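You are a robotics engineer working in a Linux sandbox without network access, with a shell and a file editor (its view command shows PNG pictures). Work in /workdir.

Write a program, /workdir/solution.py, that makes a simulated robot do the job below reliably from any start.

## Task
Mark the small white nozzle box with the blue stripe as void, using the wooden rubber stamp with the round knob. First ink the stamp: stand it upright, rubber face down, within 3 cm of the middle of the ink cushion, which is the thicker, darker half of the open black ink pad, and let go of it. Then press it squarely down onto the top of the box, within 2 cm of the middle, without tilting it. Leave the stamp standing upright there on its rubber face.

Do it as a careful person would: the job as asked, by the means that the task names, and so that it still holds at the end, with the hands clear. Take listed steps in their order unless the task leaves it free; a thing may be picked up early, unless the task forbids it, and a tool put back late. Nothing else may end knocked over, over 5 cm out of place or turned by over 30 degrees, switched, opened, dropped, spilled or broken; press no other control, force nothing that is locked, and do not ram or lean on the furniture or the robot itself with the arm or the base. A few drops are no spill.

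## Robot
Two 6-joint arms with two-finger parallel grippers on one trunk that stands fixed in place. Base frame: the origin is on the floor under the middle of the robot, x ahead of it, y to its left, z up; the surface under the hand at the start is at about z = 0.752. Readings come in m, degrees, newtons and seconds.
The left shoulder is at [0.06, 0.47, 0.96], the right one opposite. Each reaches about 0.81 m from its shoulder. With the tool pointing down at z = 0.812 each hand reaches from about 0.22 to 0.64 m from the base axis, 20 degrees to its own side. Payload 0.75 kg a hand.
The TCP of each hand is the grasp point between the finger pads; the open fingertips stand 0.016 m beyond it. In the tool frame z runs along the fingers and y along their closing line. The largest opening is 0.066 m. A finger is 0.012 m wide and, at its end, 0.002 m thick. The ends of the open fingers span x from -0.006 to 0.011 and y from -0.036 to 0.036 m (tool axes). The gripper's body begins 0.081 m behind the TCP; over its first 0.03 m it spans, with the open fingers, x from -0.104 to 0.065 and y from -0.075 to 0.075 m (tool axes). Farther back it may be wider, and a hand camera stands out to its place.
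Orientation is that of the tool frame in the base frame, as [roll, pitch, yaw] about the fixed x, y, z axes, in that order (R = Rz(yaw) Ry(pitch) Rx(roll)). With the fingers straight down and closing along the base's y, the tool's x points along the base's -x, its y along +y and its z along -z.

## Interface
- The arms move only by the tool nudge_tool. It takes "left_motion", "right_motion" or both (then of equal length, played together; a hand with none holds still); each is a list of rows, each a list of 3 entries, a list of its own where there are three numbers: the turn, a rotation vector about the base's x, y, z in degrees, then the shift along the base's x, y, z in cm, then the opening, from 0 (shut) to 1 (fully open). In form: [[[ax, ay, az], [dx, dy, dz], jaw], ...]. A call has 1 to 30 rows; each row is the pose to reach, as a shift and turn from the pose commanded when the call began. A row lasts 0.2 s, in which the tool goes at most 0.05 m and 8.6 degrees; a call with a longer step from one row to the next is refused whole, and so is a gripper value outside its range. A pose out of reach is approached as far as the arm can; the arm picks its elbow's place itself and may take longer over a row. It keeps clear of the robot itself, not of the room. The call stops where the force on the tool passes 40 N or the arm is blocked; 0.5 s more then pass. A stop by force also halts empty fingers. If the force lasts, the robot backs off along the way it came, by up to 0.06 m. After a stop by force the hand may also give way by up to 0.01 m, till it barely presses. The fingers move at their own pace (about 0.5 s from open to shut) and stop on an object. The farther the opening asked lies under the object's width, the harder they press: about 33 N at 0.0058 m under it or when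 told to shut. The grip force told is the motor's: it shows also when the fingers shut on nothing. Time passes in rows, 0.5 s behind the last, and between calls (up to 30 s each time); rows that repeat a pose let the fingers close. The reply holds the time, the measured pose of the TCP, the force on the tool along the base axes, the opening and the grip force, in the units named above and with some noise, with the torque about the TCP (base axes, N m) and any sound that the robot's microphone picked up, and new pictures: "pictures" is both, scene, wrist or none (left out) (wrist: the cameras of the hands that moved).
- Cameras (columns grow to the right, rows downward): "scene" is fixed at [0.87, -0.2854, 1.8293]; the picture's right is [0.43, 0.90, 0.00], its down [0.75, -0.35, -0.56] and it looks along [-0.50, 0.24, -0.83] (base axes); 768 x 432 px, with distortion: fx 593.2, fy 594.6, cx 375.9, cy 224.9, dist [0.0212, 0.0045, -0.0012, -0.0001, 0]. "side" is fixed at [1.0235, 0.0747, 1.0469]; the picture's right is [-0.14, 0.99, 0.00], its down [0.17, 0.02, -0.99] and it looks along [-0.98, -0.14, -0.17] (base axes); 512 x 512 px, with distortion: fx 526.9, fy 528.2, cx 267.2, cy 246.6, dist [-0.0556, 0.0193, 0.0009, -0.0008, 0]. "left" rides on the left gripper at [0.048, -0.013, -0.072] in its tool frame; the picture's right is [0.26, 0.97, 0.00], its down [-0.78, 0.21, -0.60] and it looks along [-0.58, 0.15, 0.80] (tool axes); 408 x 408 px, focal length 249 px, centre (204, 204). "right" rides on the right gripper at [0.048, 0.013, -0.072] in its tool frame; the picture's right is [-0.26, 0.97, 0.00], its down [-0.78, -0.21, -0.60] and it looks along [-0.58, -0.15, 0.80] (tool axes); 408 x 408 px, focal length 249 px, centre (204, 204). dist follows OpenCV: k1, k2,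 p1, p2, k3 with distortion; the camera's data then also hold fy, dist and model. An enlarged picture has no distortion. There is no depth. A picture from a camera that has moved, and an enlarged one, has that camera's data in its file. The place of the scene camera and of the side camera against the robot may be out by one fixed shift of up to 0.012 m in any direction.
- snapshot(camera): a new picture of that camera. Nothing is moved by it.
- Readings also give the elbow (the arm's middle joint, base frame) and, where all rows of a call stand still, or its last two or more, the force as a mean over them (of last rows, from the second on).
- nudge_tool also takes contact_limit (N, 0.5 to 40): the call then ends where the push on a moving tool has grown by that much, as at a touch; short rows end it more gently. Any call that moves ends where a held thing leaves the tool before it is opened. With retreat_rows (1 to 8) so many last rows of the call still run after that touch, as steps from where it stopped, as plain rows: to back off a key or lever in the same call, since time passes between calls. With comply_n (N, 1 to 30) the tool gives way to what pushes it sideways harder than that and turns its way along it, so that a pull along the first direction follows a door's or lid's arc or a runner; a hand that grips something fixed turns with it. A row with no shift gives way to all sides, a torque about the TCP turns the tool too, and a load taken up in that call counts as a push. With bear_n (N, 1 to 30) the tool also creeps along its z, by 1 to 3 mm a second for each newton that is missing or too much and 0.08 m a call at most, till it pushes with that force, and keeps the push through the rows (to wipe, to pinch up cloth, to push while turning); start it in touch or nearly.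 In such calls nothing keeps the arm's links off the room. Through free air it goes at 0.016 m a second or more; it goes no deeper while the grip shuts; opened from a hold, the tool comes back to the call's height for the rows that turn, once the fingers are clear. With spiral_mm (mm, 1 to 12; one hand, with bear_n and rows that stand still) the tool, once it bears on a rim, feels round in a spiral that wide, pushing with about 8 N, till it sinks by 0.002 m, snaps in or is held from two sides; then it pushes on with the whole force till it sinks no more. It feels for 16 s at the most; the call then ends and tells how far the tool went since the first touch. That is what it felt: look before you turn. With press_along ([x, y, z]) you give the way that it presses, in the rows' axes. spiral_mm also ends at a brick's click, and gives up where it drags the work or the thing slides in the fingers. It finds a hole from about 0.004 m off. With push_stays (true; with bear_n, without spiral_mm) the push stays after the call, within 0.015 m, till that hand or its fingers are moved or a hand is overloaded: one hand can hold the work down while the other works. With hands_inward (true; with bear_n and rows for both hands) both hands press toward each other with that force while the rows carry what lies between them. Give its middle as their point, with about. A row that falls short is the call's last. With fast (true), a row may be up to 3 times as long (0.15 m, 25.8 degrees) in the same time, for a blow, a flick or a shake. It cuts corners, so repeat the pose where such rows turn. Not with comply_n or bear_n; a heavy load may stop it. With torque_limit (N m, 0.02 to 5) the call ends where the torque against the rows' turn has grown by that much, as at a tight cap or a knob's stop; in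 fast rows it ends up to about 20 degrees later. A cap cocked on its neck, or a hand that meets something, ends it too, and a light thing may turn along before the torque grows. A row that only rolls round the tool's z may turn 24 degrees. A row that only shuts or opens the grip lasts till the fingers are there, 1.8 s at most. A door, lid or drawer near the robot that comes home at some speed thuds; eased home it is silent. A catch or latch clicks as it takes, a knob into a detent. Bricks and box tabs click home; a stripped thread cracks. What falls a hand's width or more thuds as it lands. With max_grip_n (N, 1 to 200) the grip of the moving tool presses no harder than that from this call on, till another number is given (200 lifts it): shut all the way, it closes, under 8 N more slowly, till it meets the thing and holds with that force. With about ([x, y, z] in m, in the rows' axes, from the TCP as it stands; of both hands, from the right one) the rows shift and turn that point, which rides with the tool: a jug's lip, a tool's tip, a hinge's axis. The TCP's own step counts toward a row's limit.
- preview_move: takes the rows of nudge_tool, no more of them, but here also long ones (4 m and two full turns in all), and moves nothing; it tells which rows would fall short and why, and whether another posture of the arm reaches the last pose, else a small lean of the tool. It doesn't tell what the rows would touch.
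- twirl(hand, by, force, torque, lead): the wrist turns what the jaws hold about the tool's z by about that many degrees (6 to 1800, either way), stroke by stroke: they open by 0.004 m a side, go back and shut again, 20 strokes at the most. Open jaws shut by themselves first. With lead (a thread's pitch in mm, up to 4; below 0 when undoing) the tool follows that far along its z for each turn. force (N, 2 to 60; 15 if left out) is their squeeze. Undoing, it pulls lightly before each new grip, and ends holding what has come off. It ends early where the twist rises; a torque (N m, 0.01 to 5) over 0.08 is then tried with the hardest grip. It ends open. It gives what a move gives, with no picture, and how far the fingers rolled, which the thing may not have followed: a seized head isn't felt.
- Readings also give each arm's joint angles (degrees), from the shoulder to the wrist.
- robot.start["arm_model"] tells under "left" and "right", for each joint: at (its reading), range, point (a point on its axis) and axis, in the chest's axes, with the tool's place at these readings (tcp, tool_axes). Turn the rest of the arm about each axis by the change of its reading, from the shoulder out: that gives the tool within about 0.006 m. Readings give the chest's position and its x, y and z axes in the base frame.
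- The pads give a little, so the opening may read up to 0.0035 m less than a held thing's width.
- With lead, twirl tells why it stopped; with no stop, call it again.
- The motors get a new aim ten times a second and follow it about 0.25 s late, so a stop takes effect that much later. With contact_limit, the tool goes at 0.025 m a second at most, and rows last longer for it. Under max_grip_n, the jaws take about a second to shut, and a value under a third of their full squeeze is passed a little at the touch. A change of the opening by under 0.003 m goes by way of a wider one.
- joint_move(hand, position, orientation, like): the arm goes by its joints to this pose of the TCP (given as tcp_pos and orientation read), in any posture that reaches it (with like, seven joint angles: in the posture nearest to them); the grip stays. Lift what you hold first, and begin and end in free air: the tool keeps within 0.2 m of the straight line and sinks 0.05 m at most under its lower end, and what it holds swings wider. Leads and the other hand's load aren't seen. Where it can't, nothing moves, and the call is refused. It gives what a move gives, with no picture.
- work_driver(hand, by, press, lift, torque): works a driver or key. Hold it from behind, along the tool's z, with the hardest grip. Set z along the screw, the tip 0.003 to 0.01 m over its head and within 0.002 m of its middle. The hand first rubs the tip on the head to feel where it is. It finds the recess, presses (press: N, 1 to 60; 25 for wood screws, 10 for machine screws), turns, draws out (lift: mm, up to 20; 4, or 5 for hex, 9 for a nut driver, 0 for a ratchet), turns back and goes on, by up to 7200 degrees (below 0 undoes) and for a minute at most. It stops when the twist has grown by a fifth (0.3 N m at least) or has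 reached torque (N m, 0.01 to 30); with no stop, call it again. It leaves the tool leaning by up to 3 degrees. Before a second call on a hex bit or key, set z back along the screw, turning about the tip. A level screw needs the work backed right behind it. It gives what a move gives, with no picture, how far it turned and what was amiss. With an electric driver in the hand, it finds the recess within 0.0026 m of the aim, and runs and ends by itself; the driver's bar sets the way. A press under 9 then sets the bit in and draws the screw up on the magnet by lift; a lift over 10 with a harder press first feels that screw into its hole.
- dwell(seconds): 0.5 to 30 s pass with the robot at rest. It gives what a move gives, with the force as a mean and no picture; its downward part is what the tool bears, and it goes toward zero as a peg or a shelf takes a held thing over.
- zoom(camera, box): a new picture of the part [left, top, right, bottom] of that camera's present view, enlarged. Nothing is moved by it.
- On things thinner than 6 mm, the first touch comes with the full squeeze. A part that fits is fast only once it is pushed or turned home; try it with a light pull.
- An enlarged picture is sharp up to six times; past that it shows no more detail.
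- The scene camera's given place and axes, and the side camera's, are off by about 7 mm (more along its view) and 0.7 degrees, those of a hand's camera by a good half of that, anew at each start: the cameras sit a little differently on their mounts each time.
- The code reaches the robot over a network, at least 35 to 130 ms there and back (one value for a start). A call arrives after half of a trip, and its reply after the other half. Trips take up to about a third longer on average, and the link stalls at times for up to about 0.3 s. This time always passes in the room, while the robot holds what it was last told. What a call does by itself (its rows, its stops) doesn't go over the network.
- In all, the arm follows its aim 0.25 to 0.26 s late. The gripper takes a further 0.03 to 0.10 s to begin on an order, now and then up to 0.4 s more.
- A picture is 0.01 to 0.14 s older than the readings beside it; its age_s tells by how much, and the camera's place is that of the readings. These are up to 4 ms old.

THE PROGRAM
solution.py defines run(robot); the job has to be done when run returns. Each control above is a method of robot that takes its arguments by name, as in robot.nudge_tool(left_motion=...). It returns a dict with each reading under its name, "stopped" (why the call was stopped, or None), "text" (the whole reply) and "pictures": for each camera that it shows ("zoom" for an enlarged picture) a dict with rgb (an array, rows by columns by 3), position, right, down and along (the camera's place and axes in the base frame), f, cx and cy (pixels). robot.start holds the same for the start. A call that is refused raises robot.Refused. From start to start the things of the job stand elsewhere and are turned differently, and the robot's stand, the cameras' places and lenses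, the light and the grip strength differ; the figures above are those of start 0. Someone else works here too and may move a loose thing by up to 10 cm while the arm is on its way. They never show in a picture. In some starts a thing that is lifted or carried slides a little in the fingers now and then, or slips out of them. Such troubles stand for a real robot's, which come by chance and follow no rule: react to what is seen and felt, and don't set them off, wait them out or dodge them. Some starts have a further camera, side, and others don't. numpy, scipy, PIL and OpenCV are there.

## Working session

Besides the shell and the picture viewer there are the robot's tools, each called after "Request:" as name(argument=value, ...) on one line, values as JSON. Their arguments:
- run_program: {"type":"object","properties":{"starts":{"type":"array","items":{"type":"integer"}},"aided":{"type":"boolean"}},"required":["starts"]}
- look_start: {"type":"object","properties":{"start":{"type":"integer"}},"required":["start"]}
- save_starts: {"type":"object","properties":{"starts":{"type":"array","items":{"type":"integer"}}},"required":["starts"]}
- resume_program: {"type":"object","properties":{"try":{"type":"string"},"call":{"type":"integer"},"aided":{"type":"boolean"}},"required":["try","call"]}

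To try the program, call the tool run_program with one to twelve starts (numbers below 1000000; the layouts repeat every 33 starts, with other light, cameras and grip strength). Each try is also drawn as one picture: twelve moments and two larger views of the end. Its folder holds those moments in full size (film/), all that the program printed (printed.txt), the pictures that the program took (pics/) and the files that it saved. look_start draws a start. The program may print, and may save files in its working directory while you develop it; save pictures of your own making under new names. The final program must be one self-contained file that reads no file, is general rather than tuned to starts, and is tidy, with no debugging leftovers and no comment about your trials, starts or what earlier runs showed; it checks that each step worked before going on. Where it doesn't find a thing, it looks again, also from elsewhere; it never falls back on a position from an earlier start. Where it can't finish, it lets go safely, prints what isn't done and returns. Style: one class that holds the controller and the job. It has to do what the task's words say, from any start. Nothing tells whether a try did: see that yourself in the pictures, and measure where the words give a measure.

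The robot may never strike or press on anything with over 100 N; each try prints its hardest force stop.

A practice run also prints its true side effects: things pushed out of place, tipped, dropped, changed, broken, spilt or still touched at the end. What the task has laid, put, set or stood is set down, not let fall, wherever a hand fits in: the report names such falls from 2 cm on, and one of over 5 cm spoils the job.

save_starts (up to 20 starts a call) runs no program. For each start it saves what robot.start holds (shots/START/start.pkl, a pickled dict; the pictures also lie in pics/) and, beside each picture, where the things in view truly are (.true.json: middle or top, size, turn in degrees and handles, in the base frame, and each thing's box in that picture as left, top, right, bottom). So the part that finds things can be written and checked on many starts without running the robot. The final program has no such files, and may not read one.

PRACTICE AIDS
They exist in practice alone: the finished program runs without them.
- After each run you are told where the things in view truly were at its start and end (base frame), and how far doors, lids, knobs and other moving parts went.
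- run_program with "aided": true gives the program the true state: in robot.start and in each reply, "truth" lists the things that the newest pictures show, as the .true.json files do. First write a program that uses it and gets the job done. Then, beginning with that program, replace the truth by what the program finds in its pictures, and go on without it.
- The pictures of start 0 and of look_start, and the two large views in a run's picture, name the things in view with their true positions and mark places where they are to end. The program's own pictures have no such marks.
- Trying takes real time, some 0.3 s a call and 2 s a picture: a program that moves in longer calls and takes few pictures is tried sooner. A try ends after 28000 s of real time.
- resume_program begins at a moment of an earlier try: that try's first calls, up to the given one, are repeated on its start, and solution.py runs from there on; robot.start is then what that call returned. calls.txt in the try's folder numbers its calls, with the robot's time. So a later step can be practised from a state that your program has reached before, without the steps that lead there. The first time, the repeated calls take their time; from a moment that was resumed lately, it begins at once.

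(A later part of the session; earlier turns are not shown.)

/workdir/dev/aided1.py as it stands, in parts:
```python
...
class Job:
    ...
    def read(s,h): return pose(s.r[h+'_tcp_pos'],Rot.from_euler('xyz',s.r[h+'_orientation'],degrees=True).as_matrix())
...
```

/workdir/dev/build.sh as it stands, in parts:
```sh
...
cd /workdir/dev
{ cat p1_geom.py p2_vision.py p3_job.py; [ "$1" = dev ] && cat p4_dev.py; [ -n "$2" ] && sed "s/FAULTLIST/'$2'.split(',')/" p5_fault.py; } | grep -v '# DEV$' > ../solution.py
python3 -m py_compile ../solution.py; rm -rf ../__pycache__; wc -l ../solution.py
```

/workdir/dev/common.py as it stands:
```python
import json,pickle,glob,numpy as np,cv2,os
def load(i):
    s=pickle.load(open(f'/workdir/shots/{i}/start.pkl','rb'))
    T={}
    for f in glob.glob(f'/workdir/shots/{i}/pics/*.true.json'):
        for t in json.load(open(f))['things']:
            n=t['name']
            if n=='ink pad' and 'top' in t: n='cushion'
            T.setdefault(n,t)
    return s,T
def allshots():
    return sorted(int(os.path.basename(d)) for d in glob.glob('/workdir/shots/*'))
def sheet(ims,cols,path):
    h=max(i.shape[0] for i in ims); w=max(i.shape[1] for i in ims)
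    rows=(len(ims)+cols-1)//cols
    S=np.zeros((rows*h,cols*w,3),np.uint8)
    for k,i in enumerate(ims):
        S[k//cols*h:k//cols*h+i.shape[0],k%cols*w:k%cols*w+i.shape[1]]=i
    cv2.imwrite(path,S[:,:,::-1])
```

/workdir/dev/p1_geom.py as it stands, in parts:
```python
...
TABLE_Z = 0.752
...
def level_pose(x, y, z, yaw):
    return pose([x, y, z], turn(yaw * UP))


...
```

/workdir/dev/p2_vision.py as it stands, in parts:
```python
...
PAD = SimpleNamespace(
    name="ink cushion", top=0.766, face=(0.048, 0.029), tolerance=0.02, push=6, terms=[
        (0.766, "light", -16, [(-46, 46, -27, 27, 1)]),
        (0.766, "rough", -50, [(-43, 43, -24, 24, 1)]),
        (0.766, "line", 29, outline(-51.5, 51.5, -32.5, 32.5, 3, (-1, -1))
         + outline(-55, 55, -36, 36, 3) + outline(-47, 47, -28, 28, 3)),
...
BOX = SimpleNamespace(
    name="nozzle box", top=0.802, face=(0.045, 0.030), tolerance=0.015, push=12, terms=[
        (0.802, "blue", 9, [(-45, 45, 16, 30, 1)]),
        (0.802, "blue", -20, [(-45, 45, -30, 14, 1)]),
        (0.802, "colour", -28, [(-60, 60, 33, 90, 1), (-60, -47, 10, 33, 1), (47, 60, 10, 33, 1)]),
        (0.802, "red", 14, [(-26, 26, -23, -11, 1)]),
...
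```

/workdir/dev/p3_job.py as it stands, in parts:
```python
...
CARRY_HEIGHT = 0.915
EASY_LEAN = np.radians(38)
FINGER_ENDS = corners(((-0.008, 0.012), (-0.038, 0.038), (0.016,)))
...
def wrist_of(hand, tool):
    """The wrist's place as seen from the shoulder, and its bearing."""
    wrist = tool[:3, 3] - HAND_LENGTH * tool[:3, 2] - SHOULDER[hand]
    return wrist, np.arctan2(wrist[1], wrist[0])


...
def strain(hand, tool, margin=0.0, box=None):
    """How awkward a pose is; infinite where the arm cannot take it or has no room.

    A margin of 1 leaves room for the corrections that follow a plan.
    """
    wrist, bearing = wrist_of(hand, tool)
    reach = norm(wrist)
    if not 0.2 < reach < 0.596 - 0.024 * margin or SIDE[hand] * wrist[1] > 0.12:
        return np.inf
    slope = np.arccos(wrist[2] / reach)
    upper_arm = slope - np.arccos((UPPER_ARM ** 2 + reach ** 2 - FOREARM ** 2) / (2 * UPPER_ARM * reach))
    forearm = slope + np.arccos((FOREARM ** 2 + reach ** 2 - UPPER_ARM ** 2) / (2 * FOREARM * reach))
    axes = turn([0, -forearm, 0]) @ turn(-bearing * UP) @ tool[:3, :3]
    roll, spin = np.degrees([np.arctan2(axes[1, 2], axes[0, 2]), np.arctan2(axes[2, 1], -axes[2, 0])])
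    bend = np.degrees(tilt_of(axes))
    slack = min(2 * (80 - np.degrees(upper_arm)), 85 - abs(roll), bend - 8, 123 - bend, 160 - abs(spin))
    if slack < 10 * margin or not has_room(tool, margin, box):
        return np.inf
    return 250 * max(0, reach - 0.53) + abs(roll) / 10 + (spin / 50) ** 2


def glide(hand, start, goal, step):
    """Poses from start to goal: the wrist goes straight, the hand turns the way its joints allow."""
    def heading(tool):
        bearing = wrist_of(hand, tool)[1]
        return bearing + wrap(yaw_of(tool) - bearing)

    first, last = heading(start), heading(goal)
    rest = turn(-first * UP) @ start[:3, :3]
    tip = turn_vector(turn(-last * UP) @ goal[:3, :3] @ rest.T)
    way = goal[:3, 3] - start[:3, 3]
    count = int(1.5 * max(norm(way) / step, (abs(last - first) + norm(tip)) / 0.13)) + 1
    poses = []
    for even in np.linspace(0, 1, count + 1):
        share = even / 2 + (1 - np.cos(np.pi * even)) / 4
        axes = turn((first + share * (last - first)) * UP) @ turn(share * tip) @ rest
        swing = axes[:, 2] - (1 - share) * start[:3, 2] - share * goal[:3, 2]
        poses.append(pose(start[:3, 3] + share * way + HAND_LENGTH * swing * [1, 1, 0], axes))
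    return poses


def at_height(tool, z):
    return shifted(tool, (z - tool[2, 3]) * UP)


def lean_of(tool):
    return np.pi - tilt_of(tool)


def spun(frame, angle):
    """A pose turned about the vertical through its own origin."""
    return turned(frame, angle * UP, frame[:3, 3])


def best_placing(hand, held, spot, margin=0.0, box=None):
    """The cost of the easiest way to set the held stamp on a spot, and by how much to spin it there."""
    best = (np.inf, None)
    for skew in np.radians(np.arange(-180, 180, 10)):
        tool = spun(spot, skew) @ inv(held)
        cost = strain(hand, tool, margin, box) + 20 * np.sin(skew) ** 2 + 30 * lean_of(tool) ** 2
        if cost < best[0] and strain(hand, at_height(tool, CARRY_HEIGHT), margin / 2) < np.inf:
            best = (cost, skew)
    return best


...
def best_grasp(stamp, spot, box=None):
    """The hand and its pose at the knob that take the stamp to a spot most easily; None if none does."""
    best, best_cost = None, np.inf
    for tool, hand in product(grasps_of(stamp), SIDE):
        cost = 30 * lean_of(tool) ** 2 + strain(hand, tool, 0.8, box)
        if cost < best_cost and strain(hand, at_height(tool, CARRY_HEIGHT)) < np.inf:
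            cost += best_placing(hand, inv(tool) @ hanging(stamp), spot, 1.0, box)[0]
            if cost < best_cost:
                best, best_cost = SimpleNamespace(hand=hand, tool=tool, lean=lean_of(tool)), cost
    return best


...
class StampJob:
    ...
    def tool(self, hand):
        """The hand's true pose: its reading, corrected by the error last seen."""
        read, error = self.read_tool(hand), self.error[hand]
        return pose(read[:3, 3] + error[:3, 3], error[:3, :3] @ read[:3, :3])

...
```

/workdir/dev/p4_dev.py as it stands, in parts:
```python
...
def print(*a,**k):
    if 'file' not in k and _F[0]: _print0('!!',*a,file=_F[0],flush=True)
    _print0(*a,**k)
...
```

```bash
cd /workdir && grep -h -B9 -A8 "passed its limit.*measured one *\({.*\)\?$" runs/017_start141/trace.txt | grep -v "view"| cut -c1-150 | head -30; echo ======; awk '/left the fingers/{c=1} c' runs/017_start145/trace.txt | grep -v "view" | cut -c1-150 | sed -n 1,100p; grep -h -A7 SWING runs/017_start14[123]/trace.txt | grep -v view | cut -c1-130
```

```text
    fit_stamp [354,-199,765] y117 t91.2 ov0.86 sh1.00 TRUE [322,-211,768] y-70.0 t89 (0.3s)
  #75 t185.8 r n6 d[1,0,-74] -> [305,-214,809] F[2,4,6] w65.5 g0   
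  #76 t186.6 r n1 d[0,0,0] -> [305,-215,809] F[1,4,6] w65.5 g0   
    fit_stamp [354,-199,765] y132 t90.8 ov0.87 sh1.00 TRUE [322,-211,768] y-70.0 t89 (0.5s)
  #77 t188.8 r n4 d[1,0,-41] -> [306,-215,768] F[2,1,11] w65.8 g1   
  #78 t189.5 r n1 d[0,0,0] -> [306,-215,768] F[2,1,9] w65.8 g1   
    fit_stamp [354,-199,765] y-137 t89.7 ov0.85 sh1.00 TRUE [322,-211,768] y-70.0 t89 (0.4s)
  #79 t191.1 r n3 d[0,0,0] -> [307,-220,767] F[-2,-2,-1] w33.4 g0 stopped in row 1 (right hand): the force on the tool passed its limit at 40 N (the r
!! Setback: the right hand was stopped in row 1 (right hand): the force on the tool passed its limit at 40 N (the readings are from after the stop); t
ADVANCE
LET_GO
  #80 t192.5 r n3 d[0,0,0] -> [307,-220,768] F[-2,-2,0] w66.0 g0   {'max_grip_n': 200}
  #81 t194.2 r n6 d[0,1,70] -> [304,-222,829] F[-2,-2,-11] w66.0 g0   
  #82 t196.4 r n8 d[0,0,132] -> [307,-219,960] F[-1,1,-8] w66.0 g0   
SEEK_FLAT ink cushion
  #83 t198.8 r n9 d[159,12,1] -> [467,-206,970] F[-19,-12,-7] w66.0 g0   
  #84 t199.6 r n1 d[0,0,0] -> [467,-206,970] F[-20,-11,-6] w66.0 g0   
======
!! Setback: the stamp left the fingers
ADVANCE
LET_GO
  #23 t64.2 l n3 d[0,0,0] -> [316,104,959] F[0,-2,-9] w66.0 g0   {'max_grip_n': 200}
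SEEK_FLAT ink cushion
  #24 t68.2 l n17 d[-14,316,96] -> [306,416,1068] F[9,-3,-1] w66.0 g0   
  #25 t72.4 r n18 d[56,341,-91] -> [364,-91,966] F[-15,-20,-7] w66.0 g0   
  #26 t73.2 r n1 d[0,0,0] -> [364,-91,966] F[-14,-19,-6] w66.0 g0   
    find_stamp [269,93,768] y100 t90.7 ov0.72 sh0.29 TRUE [232,83,768] y-77.0 t89 (4.6s)
    find_flat ion h0.15 [378,-77,766] y110 t0.0 m20.2 sh1.00 TRUE [378,-79,766] y110.0 tNone (0.6s)
SEEK_STAMP
  #27 t83.4 r n18 d[-57,-340,91] -> [309,-426,1057] F[13,4,4] w66.0 g0   
  #28 t87.3 l n17 d[-9,-313,-104] -> [293,108,966] F[-9,14,-4] w66.0 g0   
  #29 t88.1 l n1 d[0,0,0] -> [293,108,966] F[-8,14,-4] w66.0 g0   
    find_stamp [271,95,769] y-60 t89.7 ov0.85 sh1.00 TRUE [232,83,768] y-77.0 t89 (3.1s)
    best_grasp right head-167 lean0 to [378,-77,766] y110 t0.0 (0.1s)
PICK
  #30 t95.5 l n16 d[7,310,89] -> [300,414,1051] F[4,-2,-5] w66.0 g0   
  #31 t102.1 r n30 d[-84,448,-80] -> [223,18,976] F[-10,-28,-7] w66.0 g0   
  #32 t103.7 r n7 d[-10,49,-9] -> [215,63,967] F[-4,-13,-1] w66.0 g0   
  #33 t105.4 r n6 d[-2,6,-87] -> [210,62,862] F[-2,-10,-6] w66.0 g0   
  #34 t106.2 r n1 d[0,0,0] -> [210,62,862] F[-2,-8,-5] w66.0 g0   
    fit_stamp [276,95,767] y-55 t89.8 ov0.86 sh0.52 TRUE [232,83,768] y-77.0 t89 (0.8s)
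  #35 t109.1 r n4 d[8,8,-44] -> [217,76,841] F[0,2,5] w66.0 g0   
  #36 t110.5 r n4 d[1,-7,-23] -> [218,70,815] F[-4,-15,3] w66.0 g0   
  #37 t111.2 r n1 d[0,0,0] -> [218,70,815] F[-4,-15,2] w66.0 g0   
    fit_stamp [274,95,766] y-67 t89.8 ov0.89 sh0.75 TRUE [232,83,768] y-77.0 t89 (0.3s)
  #38 t113.1 r n4 d[-1,0,-38] -> [220,69,780] F[3,7,5] w66.0 g0   
  #39 t114.2 r n3 d[-4,1,-3] -> [219,68,776] F[5,8,5] w66.0 g0   
  #40 t115.0 r n3 d[-3,1,1] -> [219,68,776] F[4,7,4] w66.0 g0   
  #41 t115.8 r n3 d[-3,1,1] -> [219,68,776] F[4,6,6] w66.0 g0   
  #42 t116.5 r n1 d[0,0,0] -> [219,68,776] F[5,5,5] w66.0 g0   
    fit_stamp [273,95,766] y-75 t89.8 ov0.91 sh0.61 TRUE [232,83,768] y-77.0 t89 (0.5s)
  #43 t117.9 r n3 d[-4,1,1] -> [219,68,775] F[2,4,5] w66.0 g0   
  #44 t118.7 r n3 d[-4,2,2] -> [219,68,775] F[4,4,5] w66.0 g0   
  #45 t119.5 r n3 d[-4,2,2] -> [219,68,775] F[3,2,6] w66.0 g0   
  #46 t120.2 r n3 d[-4,2,2] -> [219,67,774] F[3,2,5] w66.0 g0   
  #47 t121.0 r n1 d[0,0,0] -> [219,67,774] F[4,1,5] w66.0 g0   
    fit_stamp [273,95,766] y-92 t89.9 ov0.91 sh0.58 TRUE [232,83,768] y-77.0 t89 (0.6s)
  #48 t122.4 r n3 d[-3,2,3] -> [219,67,774] F[3,0,4] w66.0 g0   
  #49 t123.2 r n3 d[-3,2,3] -> [219,67,774] F[2,1,5] w66.0 g0   
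  #50 t123.9 r n3 d[-4,2,3] -> [219,67,773] F[2,-1,4] w66.0 g0   
  #51 t124.7 r n3 d[-4,2,3] -> [219,67,773] F[2,0,3] w66.0 g0   
  #52 t125.4 r n1 d[0,0,0] -> [219,67,773] F[2,-1,4] w66.0 g0   
    fit_stamp [273,95,766] y-106 t89.9 ov0.91 sh0.57 TRUE [232,83,768] y-77.0 t89 (0.4s)
  #53 t126.7 r n3 d[-3,3,4] -> [219,67,773] F[2,-1,4] w66.0 g0   
  #54 t127.4 r n3 d[-3,3,4] -> [219,67,773] F[2,-2,4] w66.0 g0   
  #55 t128.2 r n3 d[-3,3,4] -> [219,67,773] F[1,-2,4] w66.0 g0   
  #56 t128.9 r n3 d[-3,3,4] -> [219,67,773] F[2,-1,4] w66.0 g0   
  #57 t129.7 r n1 d[0,0,0] -> [219,67,773] F[3,-2,4] w66.0 g0   
    fit_stamp [273,94,766] y-141 t90.0 ov0.91 sh0.56 TRUE [232,83,768] y-77.0 t89 (0.6s)
  #58 t131.7 r n3 d[0,0,0] -> [216,67,772] F[-7,-22,4] w28.6 g23   {'max_grip_n': 200}
SWING_UPRIGHT
  #59 t138.3 r n30 d[0,0,105] -> [214,63,847] F[-1,-5,-10] w28.6 g1   {'max_grip_n': 2}
  #60 t141.8 r n15 d[0,0,0] -> [214,64,850] F[0,1,-8] w28.6 g1   
  #61 t143.0 r n3 d[0,0,0] -> [213,64,851] F[3,6,-7] w27.9 g20   {'max_grip_n': 200}
  #62 t143.8 r n1 d[0,0,0] -> [213,65,851] F[2,6,-7] w27.9 g21   
    fit_stamp [221,84,786] y-78 t7.8 ov0.93 sh0.87 TRUE [214,78,826] y-77.0 t8 (0.6s)
  #63 t146.6 r n7 d[0,0,71] -> [214,70,938] F[-4,-11,-4] w27.9 g21   
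  #64 t147.9 r n4 d[-1,-5,-16] -> [212,64,915] F[10,32,4] w27.9 g20   
STAMP_ON ink cushion
FIND_AGAIN ink cushion
  #65 t149.0 r n30 d[166,-257,6] -> [214,58,914] F[-10,-36,-6] w27.9 g21 stopped in row 3 (right hand): the force on the tool passed its limit at 40 N
!! Setback: the right hand was stopped in row 3 (right hand): the force on the tool passed its limit at 40 N (the readings are from after the stop); t
ADVANCE
SET_DOWN
HOVER
  #66 t152.6 r n30 d[6,21,8] -> [201,66,897] F[-8,-28,-6] w27.8 g21 stopped in row 15 (right hand): the force on the tool passed its limit at 40 N (th
!! Setback: the right hand was stopped in row 15 (right hand): the force on the tool passed its limit at 40 N (the readings are from after the stop); 
ADVANCE
SET_DOWN
HOVER
  #67 t153.9 r n4 d[0,0,26] -> [201,67,924] F[-9,-31,-8] w27.8 g20   
  #68 t156.0 r n25 d[28,8,-1] -> [198,71,905] F[-8,-29,-7] w27.8 g20 stopped in row 8 (right hand): the force on the tool passed its limit at 40 N (th
!! Setback: the right hand was stopped in row 8 (right hand): the force on the tool passed its limit at 40 N (the readings are from after the stop); t
ADVANCE
SET_DOWN
HOVER
  #69 t160.6 r n20 d[30,3,17] -> [228,76,905] F[11,33,-1] w27.6 g20   
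  #70 t162.0 r n4 d[1,-2,17] -> [229,73,922] F[10,33,2] w27.6 g20   
  #71 t163.9 r n7 d[0,1,-68] -> [232,76,884] F[4,10,8] w27.6 g21   
  #72 t166.0 r n5 d[-3,-2,-30] -> [245,66,852] F[4,-15,4] w25.7 g21   
  #73 t167.4 r n4 d[-16,8,2] -> [243,70,854] F[5,-31,3] w25.7 g22   
  #74 t168.8 r n4 d[-14,4,1] -> [242,71,854] F[11,-28,3] w25.7 g22   
  #75 t169.5 r n1 d[0,0,0] -> [242,71,854] F[11,-26,3] w25.7 g21   
    fit_stamp [190,83,808] y111 t28.8 ov0.76 sh0.83 TRUE [213,79,844] y105.0 t49 (0.9s)
  #76 t173.1 r n9 d[-3,5,-6] -> [243,81,864] F[18,-13,11] w25.7 g20   
  #77 t173.9 r n4 d[-4,-5,-16] -> [244,81,862] F[22,4,15] w25.5 g21   
  #78 t174.7 r n4 d[-5,-4,-14] -> [244,80,860] F[22,6,15] w25.3 g20   
  #79 t175.4 r n3 d[-5,-4,-13] -> [244,80,860] F[22,4,14] w25.3 g20   
  #80 t176.2 r n1 d[0,0,0] -> [244,80,860] F[22,4,14] w25.3 g20   
    fit_stamp [202,88,803] y112 t13.0 ov0.72 sh0.68 TRUE [213,86,848] y111.0 t46 (0.8s)
  #81 t178.2 r n5 d[-1,-4,-11] -> [244,80,860] F[21,1,14] w25.3 g21   
  #82 t178.9 r n5 d[-1,-4,-10] -> [244,80,859] F[21,1,14] w25.5 g20   
  #83 t179.7 r n5 d[-1,-4,-10] -> [244,80,859] F[21,0,14] w25.5 g20   
  #84 t180.4 r n5 d[-1,-4,-10] -> [244,79,859] F[22,0,13] w25.5 g20   
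  #85 t181.2 r n1 d[0,0,0] -> [244,79,859] F[22,-1,14] w25.5 g20   
    fit_stamp [193,87,806] y115 t21.2 ov0.76 sh0.54 TRUE [213,85,848] y110.0 t47 (0.7s)
  #86 t183.1 r n8 d[0,-4,-8] -> [246,80,858] F[21,-5,11] w25.5 g21   
  #87 t184.1 r n8 d[-1,-5,-7] -> [246,80,858] F[22,-6,11] w25.5 g21   
SWING_UPRIGHT
  #95 t228.8 r n30 d[0,0,105] -> [304,-223,858] F[-2,0,-10] w28.0 g2   {'max_grip_n': 2}
  #96 t232.4 r n15 d[0,0,0] -> [305,-222,859] F[0,0,-9] w28.0 g2   
  #97 t233.6 r n3 d[0,0,0] -> [305,-222,860] F[3,6,-6] w27.3 g24   {'max_grip_n': 200}
  #98 t234.3 r n1 d[0,0,0] -> [305,-222,860] F[4,5,-7] w27.3 g26   
    fit_stamp [316,-218,797] y-66 t12.0 ov0.80 sh0.69 TRUE [311,-223,842] y-63.0 t22 (0.7s)
  #99 t237.2 r n6 d[0,0,57] -> [306,-221,916] F[-1,-1,-10] w28.3 g26   
--
SWING_UPRIGHT
  #73 t193.2 l n30 d[0,0,105] -> [479,23,850] F[-2,2,-10] w29.8 g4   {'max_grip_n': 2}
  #74 t196.8 l n15 d[0,0,0] -> [480,22,852] F[-2,2,-8] w29.8 g4   
  #75 t198.0 l n3 d[0,0,0] -> [480,21,854] F[-5,4,-8] w28.6 g30   {'max_grip_n': 200}
  #76 t198.8 l n1 d[0,0,0] -> [480,21,854] F[-4,3,-7] w28.6 g31   
    fit_stamp [485,7,789] y-146 t12.2 ov0.43 sh0.89 TRUE [489,14,837] y-149.0 t50 (0.9s)
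    fit_stamp [496,-9,799] y-146 t34.7 ov0.70 sh0.73 TRUE [489,14,837] y-149.0 t50 (0.5s)
```

```bash
cd /workdir/dev && cat > t_force.py <<'E'
from common import *
from p3_job import *
import re
R=[]
for d in sorted(glob.glob('../runs/0[01]*')):
    if not os.path.exists(d+'/views.pkl'): continue
    F={}
    for l in open(d+'/trace.txt'):
        m=re.match(r'\s+#(\d+) .*-> \[(\S+)\] F\[(\S+)\]',l)
        if m: F[int(m[1])]=(np.array(eval(m[2]))/1e3,np.array(eval(m[3])))
    for v in pickle.load(open(d+'/views.pkl','rb')):
        if v.tool is None or v.n<2: continue
        for n in range(v.n-3,v.n+1):
            if n in F and norm(F[n][0]-v.tool[:3,3])<.03: R.append((norm(wrist_of(v.cam,v.tool)[0]),norm(F[n][1])))
R=np.array(R)
for a in (.3,.4,.45,.5,.52,.54,.55,.56,.57,.58):
    b={.3:.4,.4:.45,.45:.5,.5:.52,.52:.54}.get(a,a+.01); e=R[(R[:,0]>=a)&(R[:,0]<b),1]
    if len(e): print(a,len(e),np.percentile(e,[50,90,99,100]).round())
E
OMP_NUM_THREADS=1 python3 t_force.py; cat t_plan2.py | head -30
```

```text
0.3 643 [ 9. 15. 17. 18.]
0.4 475 [13. 17. 18. 19.]
0.45 602 [10. 19. 21. 22.]
0.5 309 [14. 22. 25. 26.]
0.52 581 [13. 23. 27. 30.]
0.54 347 [22. 26. 28. 32.]
0.55 230 [23. 27. 29. 30.]
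0.56 372 [25. 28. 32. 33.]
0.57 179 [25. 29. 35. 39.]
0.58 11 [11. 30. 34. 34.]
from common import *
from p3_job import *
import time,sys
from multiprocessing import Pool
def L(p): return None if not p else round(np.degrees(p.lean))
def job(i):
    s,T=load(i); rs=np.random.RandomState(i)
    if not all(n in T for n in('rubber stamp','cushion','nozzle box')): return
    P=lambda t,z: level_pose(*(t.get('top') or t['centre'])[:2],z,np.radians(t['yaw']))
    S,C,B=P(T['rubber stamp'],TABLE_Z),P(T['cushion'],PAD.top),P(T['nozzle box'],BOX.top)
    M=level_pose(.33,0,TABLE_Z,0); o=[]
    t=time.time(); base=(L(best_grasp(S,C)),L(best_grasp(C,B))); t=time.time()-t
    for k in range(6):
        a=rs.uniform(0,7); d=rs.uniform(.04,.1)*np.array([np.cos(a),np.sin(a),0]); X=[S,C,B]; X[k%3]=shifted(X[k%3],d)
        if X[k%3][0,3]<.21: continue
        for u,v in((X[0],X[1]),(X[1],X[2])):
            p=L(best_grasp(u,v))
            if p is None or p>38: o.append(('SCB'[k%3],'12'[u is X[1]],p,L(best_grasp(u,M)),L(best_grasp(M,v))))
    return i,base,round(t,1),o
if __name__=='__main__':
    with Pool(2) as Q:
        for r in Q.map(job,range(20),1): print(r)
```

```bash
cd /workdir/dev && cat > t_plan3.py <<'E'
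from common import *
from p3_job import *
from multiprocessing import Pool
def job(i):
    s,T=load(i)
    if not all(n in T for n in('rubber stamp','cushion','nozzle box')): return
    P=lambda t,z: level_pose(*(t.get('top') or t['centre'])[:2],z,np.radians(t['yaw']))
    S,C,B=P(T['rubber stamp'],TABLE_Z),P(T['cushion'],PAD.top),P(T['nozzle box'],BOX.top); o=[]
    for u,v in((S,C),(C,B)):
        g=best_grasp(u,v,B)
        if not g: o.append('None'); continue
        held=inv(g.tool)@u; t2=spun(v,best_placing(g.hand,held,v,0,B)[1])@inv(held)
        o.append(f"{g.hand[0]}{np.degrees(g.lean):.0f} "+'/'.join(f"{norm(wrist_of(g.hand,at_height(t,CARRY_HEIGHT))[0])*1e3:.0f}" for t in(g.tool,t2)))
    return f"{i}: "+', '.join(o)
if __name__=='__main__':
    with Pool(2) as Q: print(' | '.join(map(str,Q.map(job,range(20),1))))
E
OMP_NUM_THREADS=1 python3 t_plan3.py; python3 - <<'E'
s=open('p3_job.py').read()
def rep(a,b):
    global s
    assert s.count(a)==1,(s.count(a),a)
    s=s.replace(a,b)
rep('''def glide(hand''','''def effort(hand, tool, margin, box):
    """The strain of working at a pose and of lifting the stamp from there."""
    low = strain(hand, tool, margin, box)
    return low if low == np.inf else max(low, strain(hand, at_height(tool, CARRY_HEIGHT), margin / 2))


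def glide(hand''')
rep('''        cost = strain(hand, tool, margin, box) + 20 * np.sin(skew) ** 2 + 30 * lean_of(tool) ** 2
        if cost < best[0] and strain(hand, at_height(tool, CARRY_HEIGHT), margin / 2) < np.inf:
''','''        cost = effort(hand, tool, margin, box) + 20 * np.sin(skew) ** 2 + 30 * lean_of(tool) ** 2
        if cost < best[0]:
''')
rep('''        cost = 30 * lean_of(tool) ** 2 + strain(hand, tool, 0.8, box)
        if cost < best_cost and strain(hand, at_height(tool, CARRY_HEIGHT)) < np.inf:
''','''        cost = 30 * lean_of(tool) ** 2 + effort(hand, tool, 0.8, box)
        if cost < best_cost:
''')
rep("return 250 * max(0, reach - 0.53) + abs","return 250 * max(0, reach - 0.53) + 500 * max(0, reach - STRETCHED) + abs")
rep("EASY_LEAN =","STRETCHED = 0.56  # shoulder to wrist; beyond it the joints' friction reads as a great force\nEASY_LEAN =")
open('p3_job.py','w').write(s)
E
OMP_NUM_THREADS=1 python3 t_plan3.py
```

```text
0: l10 425/547, r18 544/394 | 1: r0 490/478, r0 479/414 | 2: r10 509/542, r10 543/330 | 3: r31 577/511, r0 533/362 | 4: r43 583/495, r18 578/385 | 5: l0 350/537, r0 556/476 | 6: r18 571/445, r0 474/396 | 7: l37 576/537, r18 553/477 | 8: l0 360/545, r18 547/500 | 9: r18 587/474, r0 484/420 | 10: r25 583/318, r0 401/286 | 11: l10 531/547, r10 544/397 | 12: l0 525/558, r37 582/332 | 13: l25 345/570, r0 530/295 | 14: r10 550/354, r0 385/455 | 15: l31 541/565, r0 481/337 | 16: l31 366/575, r18 587/459 | 17: r31 575/359, r0 415/424 | 18: r43 542/584, r43 578/516 | 19: r0 550/509, r0 508/295
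0: l10 428/546, r18 542/397 | 1: r0 490/478, r0 479/414 | 2: r10 509/542, r10 542/330 | 3: r37 558/508, r0 533/362 | 4: r43 583/495, r25 553/394 | 5: l0 350/537, r10 523/443 | 6: r25 547/448, r0 474/396 | 7: l43 559/535, r25 529/452 | 8: l10 328/511, r18 548/496 | 9: r25 563/472, r0 484/420 | 10: r31 562/301, r0 401/286 | 11: l10 531/546, r10 544/397 | 12: l10 496/530, r43 564/503 | 13: l25 345/570, r0 530/295 | 14: r10 550/354, r0 385/455 | 15: l31 525/565, r0 481/337 | 16: l37 479/556, r25 563/440 | 17: r37 555/473, r0 415/424 | 18: r43 542/579, r49 562/521 | 19: r10 517/476, r0 508/295
```

```bash
cd /workdir; wc -l dev/p*.py; cat dev/build.sh
```

```text
   275 dev/p1_geom.py
   242 dev/p2_v2.py
   250 dev/p2_vision.py
   108 dev/p2a.py
    95 dev/p2b.py
   586 dev/p3_job.py
   453 dev/p3_old.py
   575 dev/p3_v2.py
    60 dev/p4_dev.py
    34 dev/p5_fault.py
  2678 total
#!/bin/bash
# build.sh [dev [fault,fault]]
cd /workdir/dev
{ cat p1_geom.py p2_vision.py p3_job.py; [ "$1" = dev ] && cat p4_dev.py; [ -n "$2" ] && sed "s/FAULTLIST/'$2'.split(',')/" p5_fault.py; } | grep -v '# DEV$' > ../solution.py
python3 -m py_compile ../solution.py; rm -rf ../__pycache__; wc -l ../solution.py
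```

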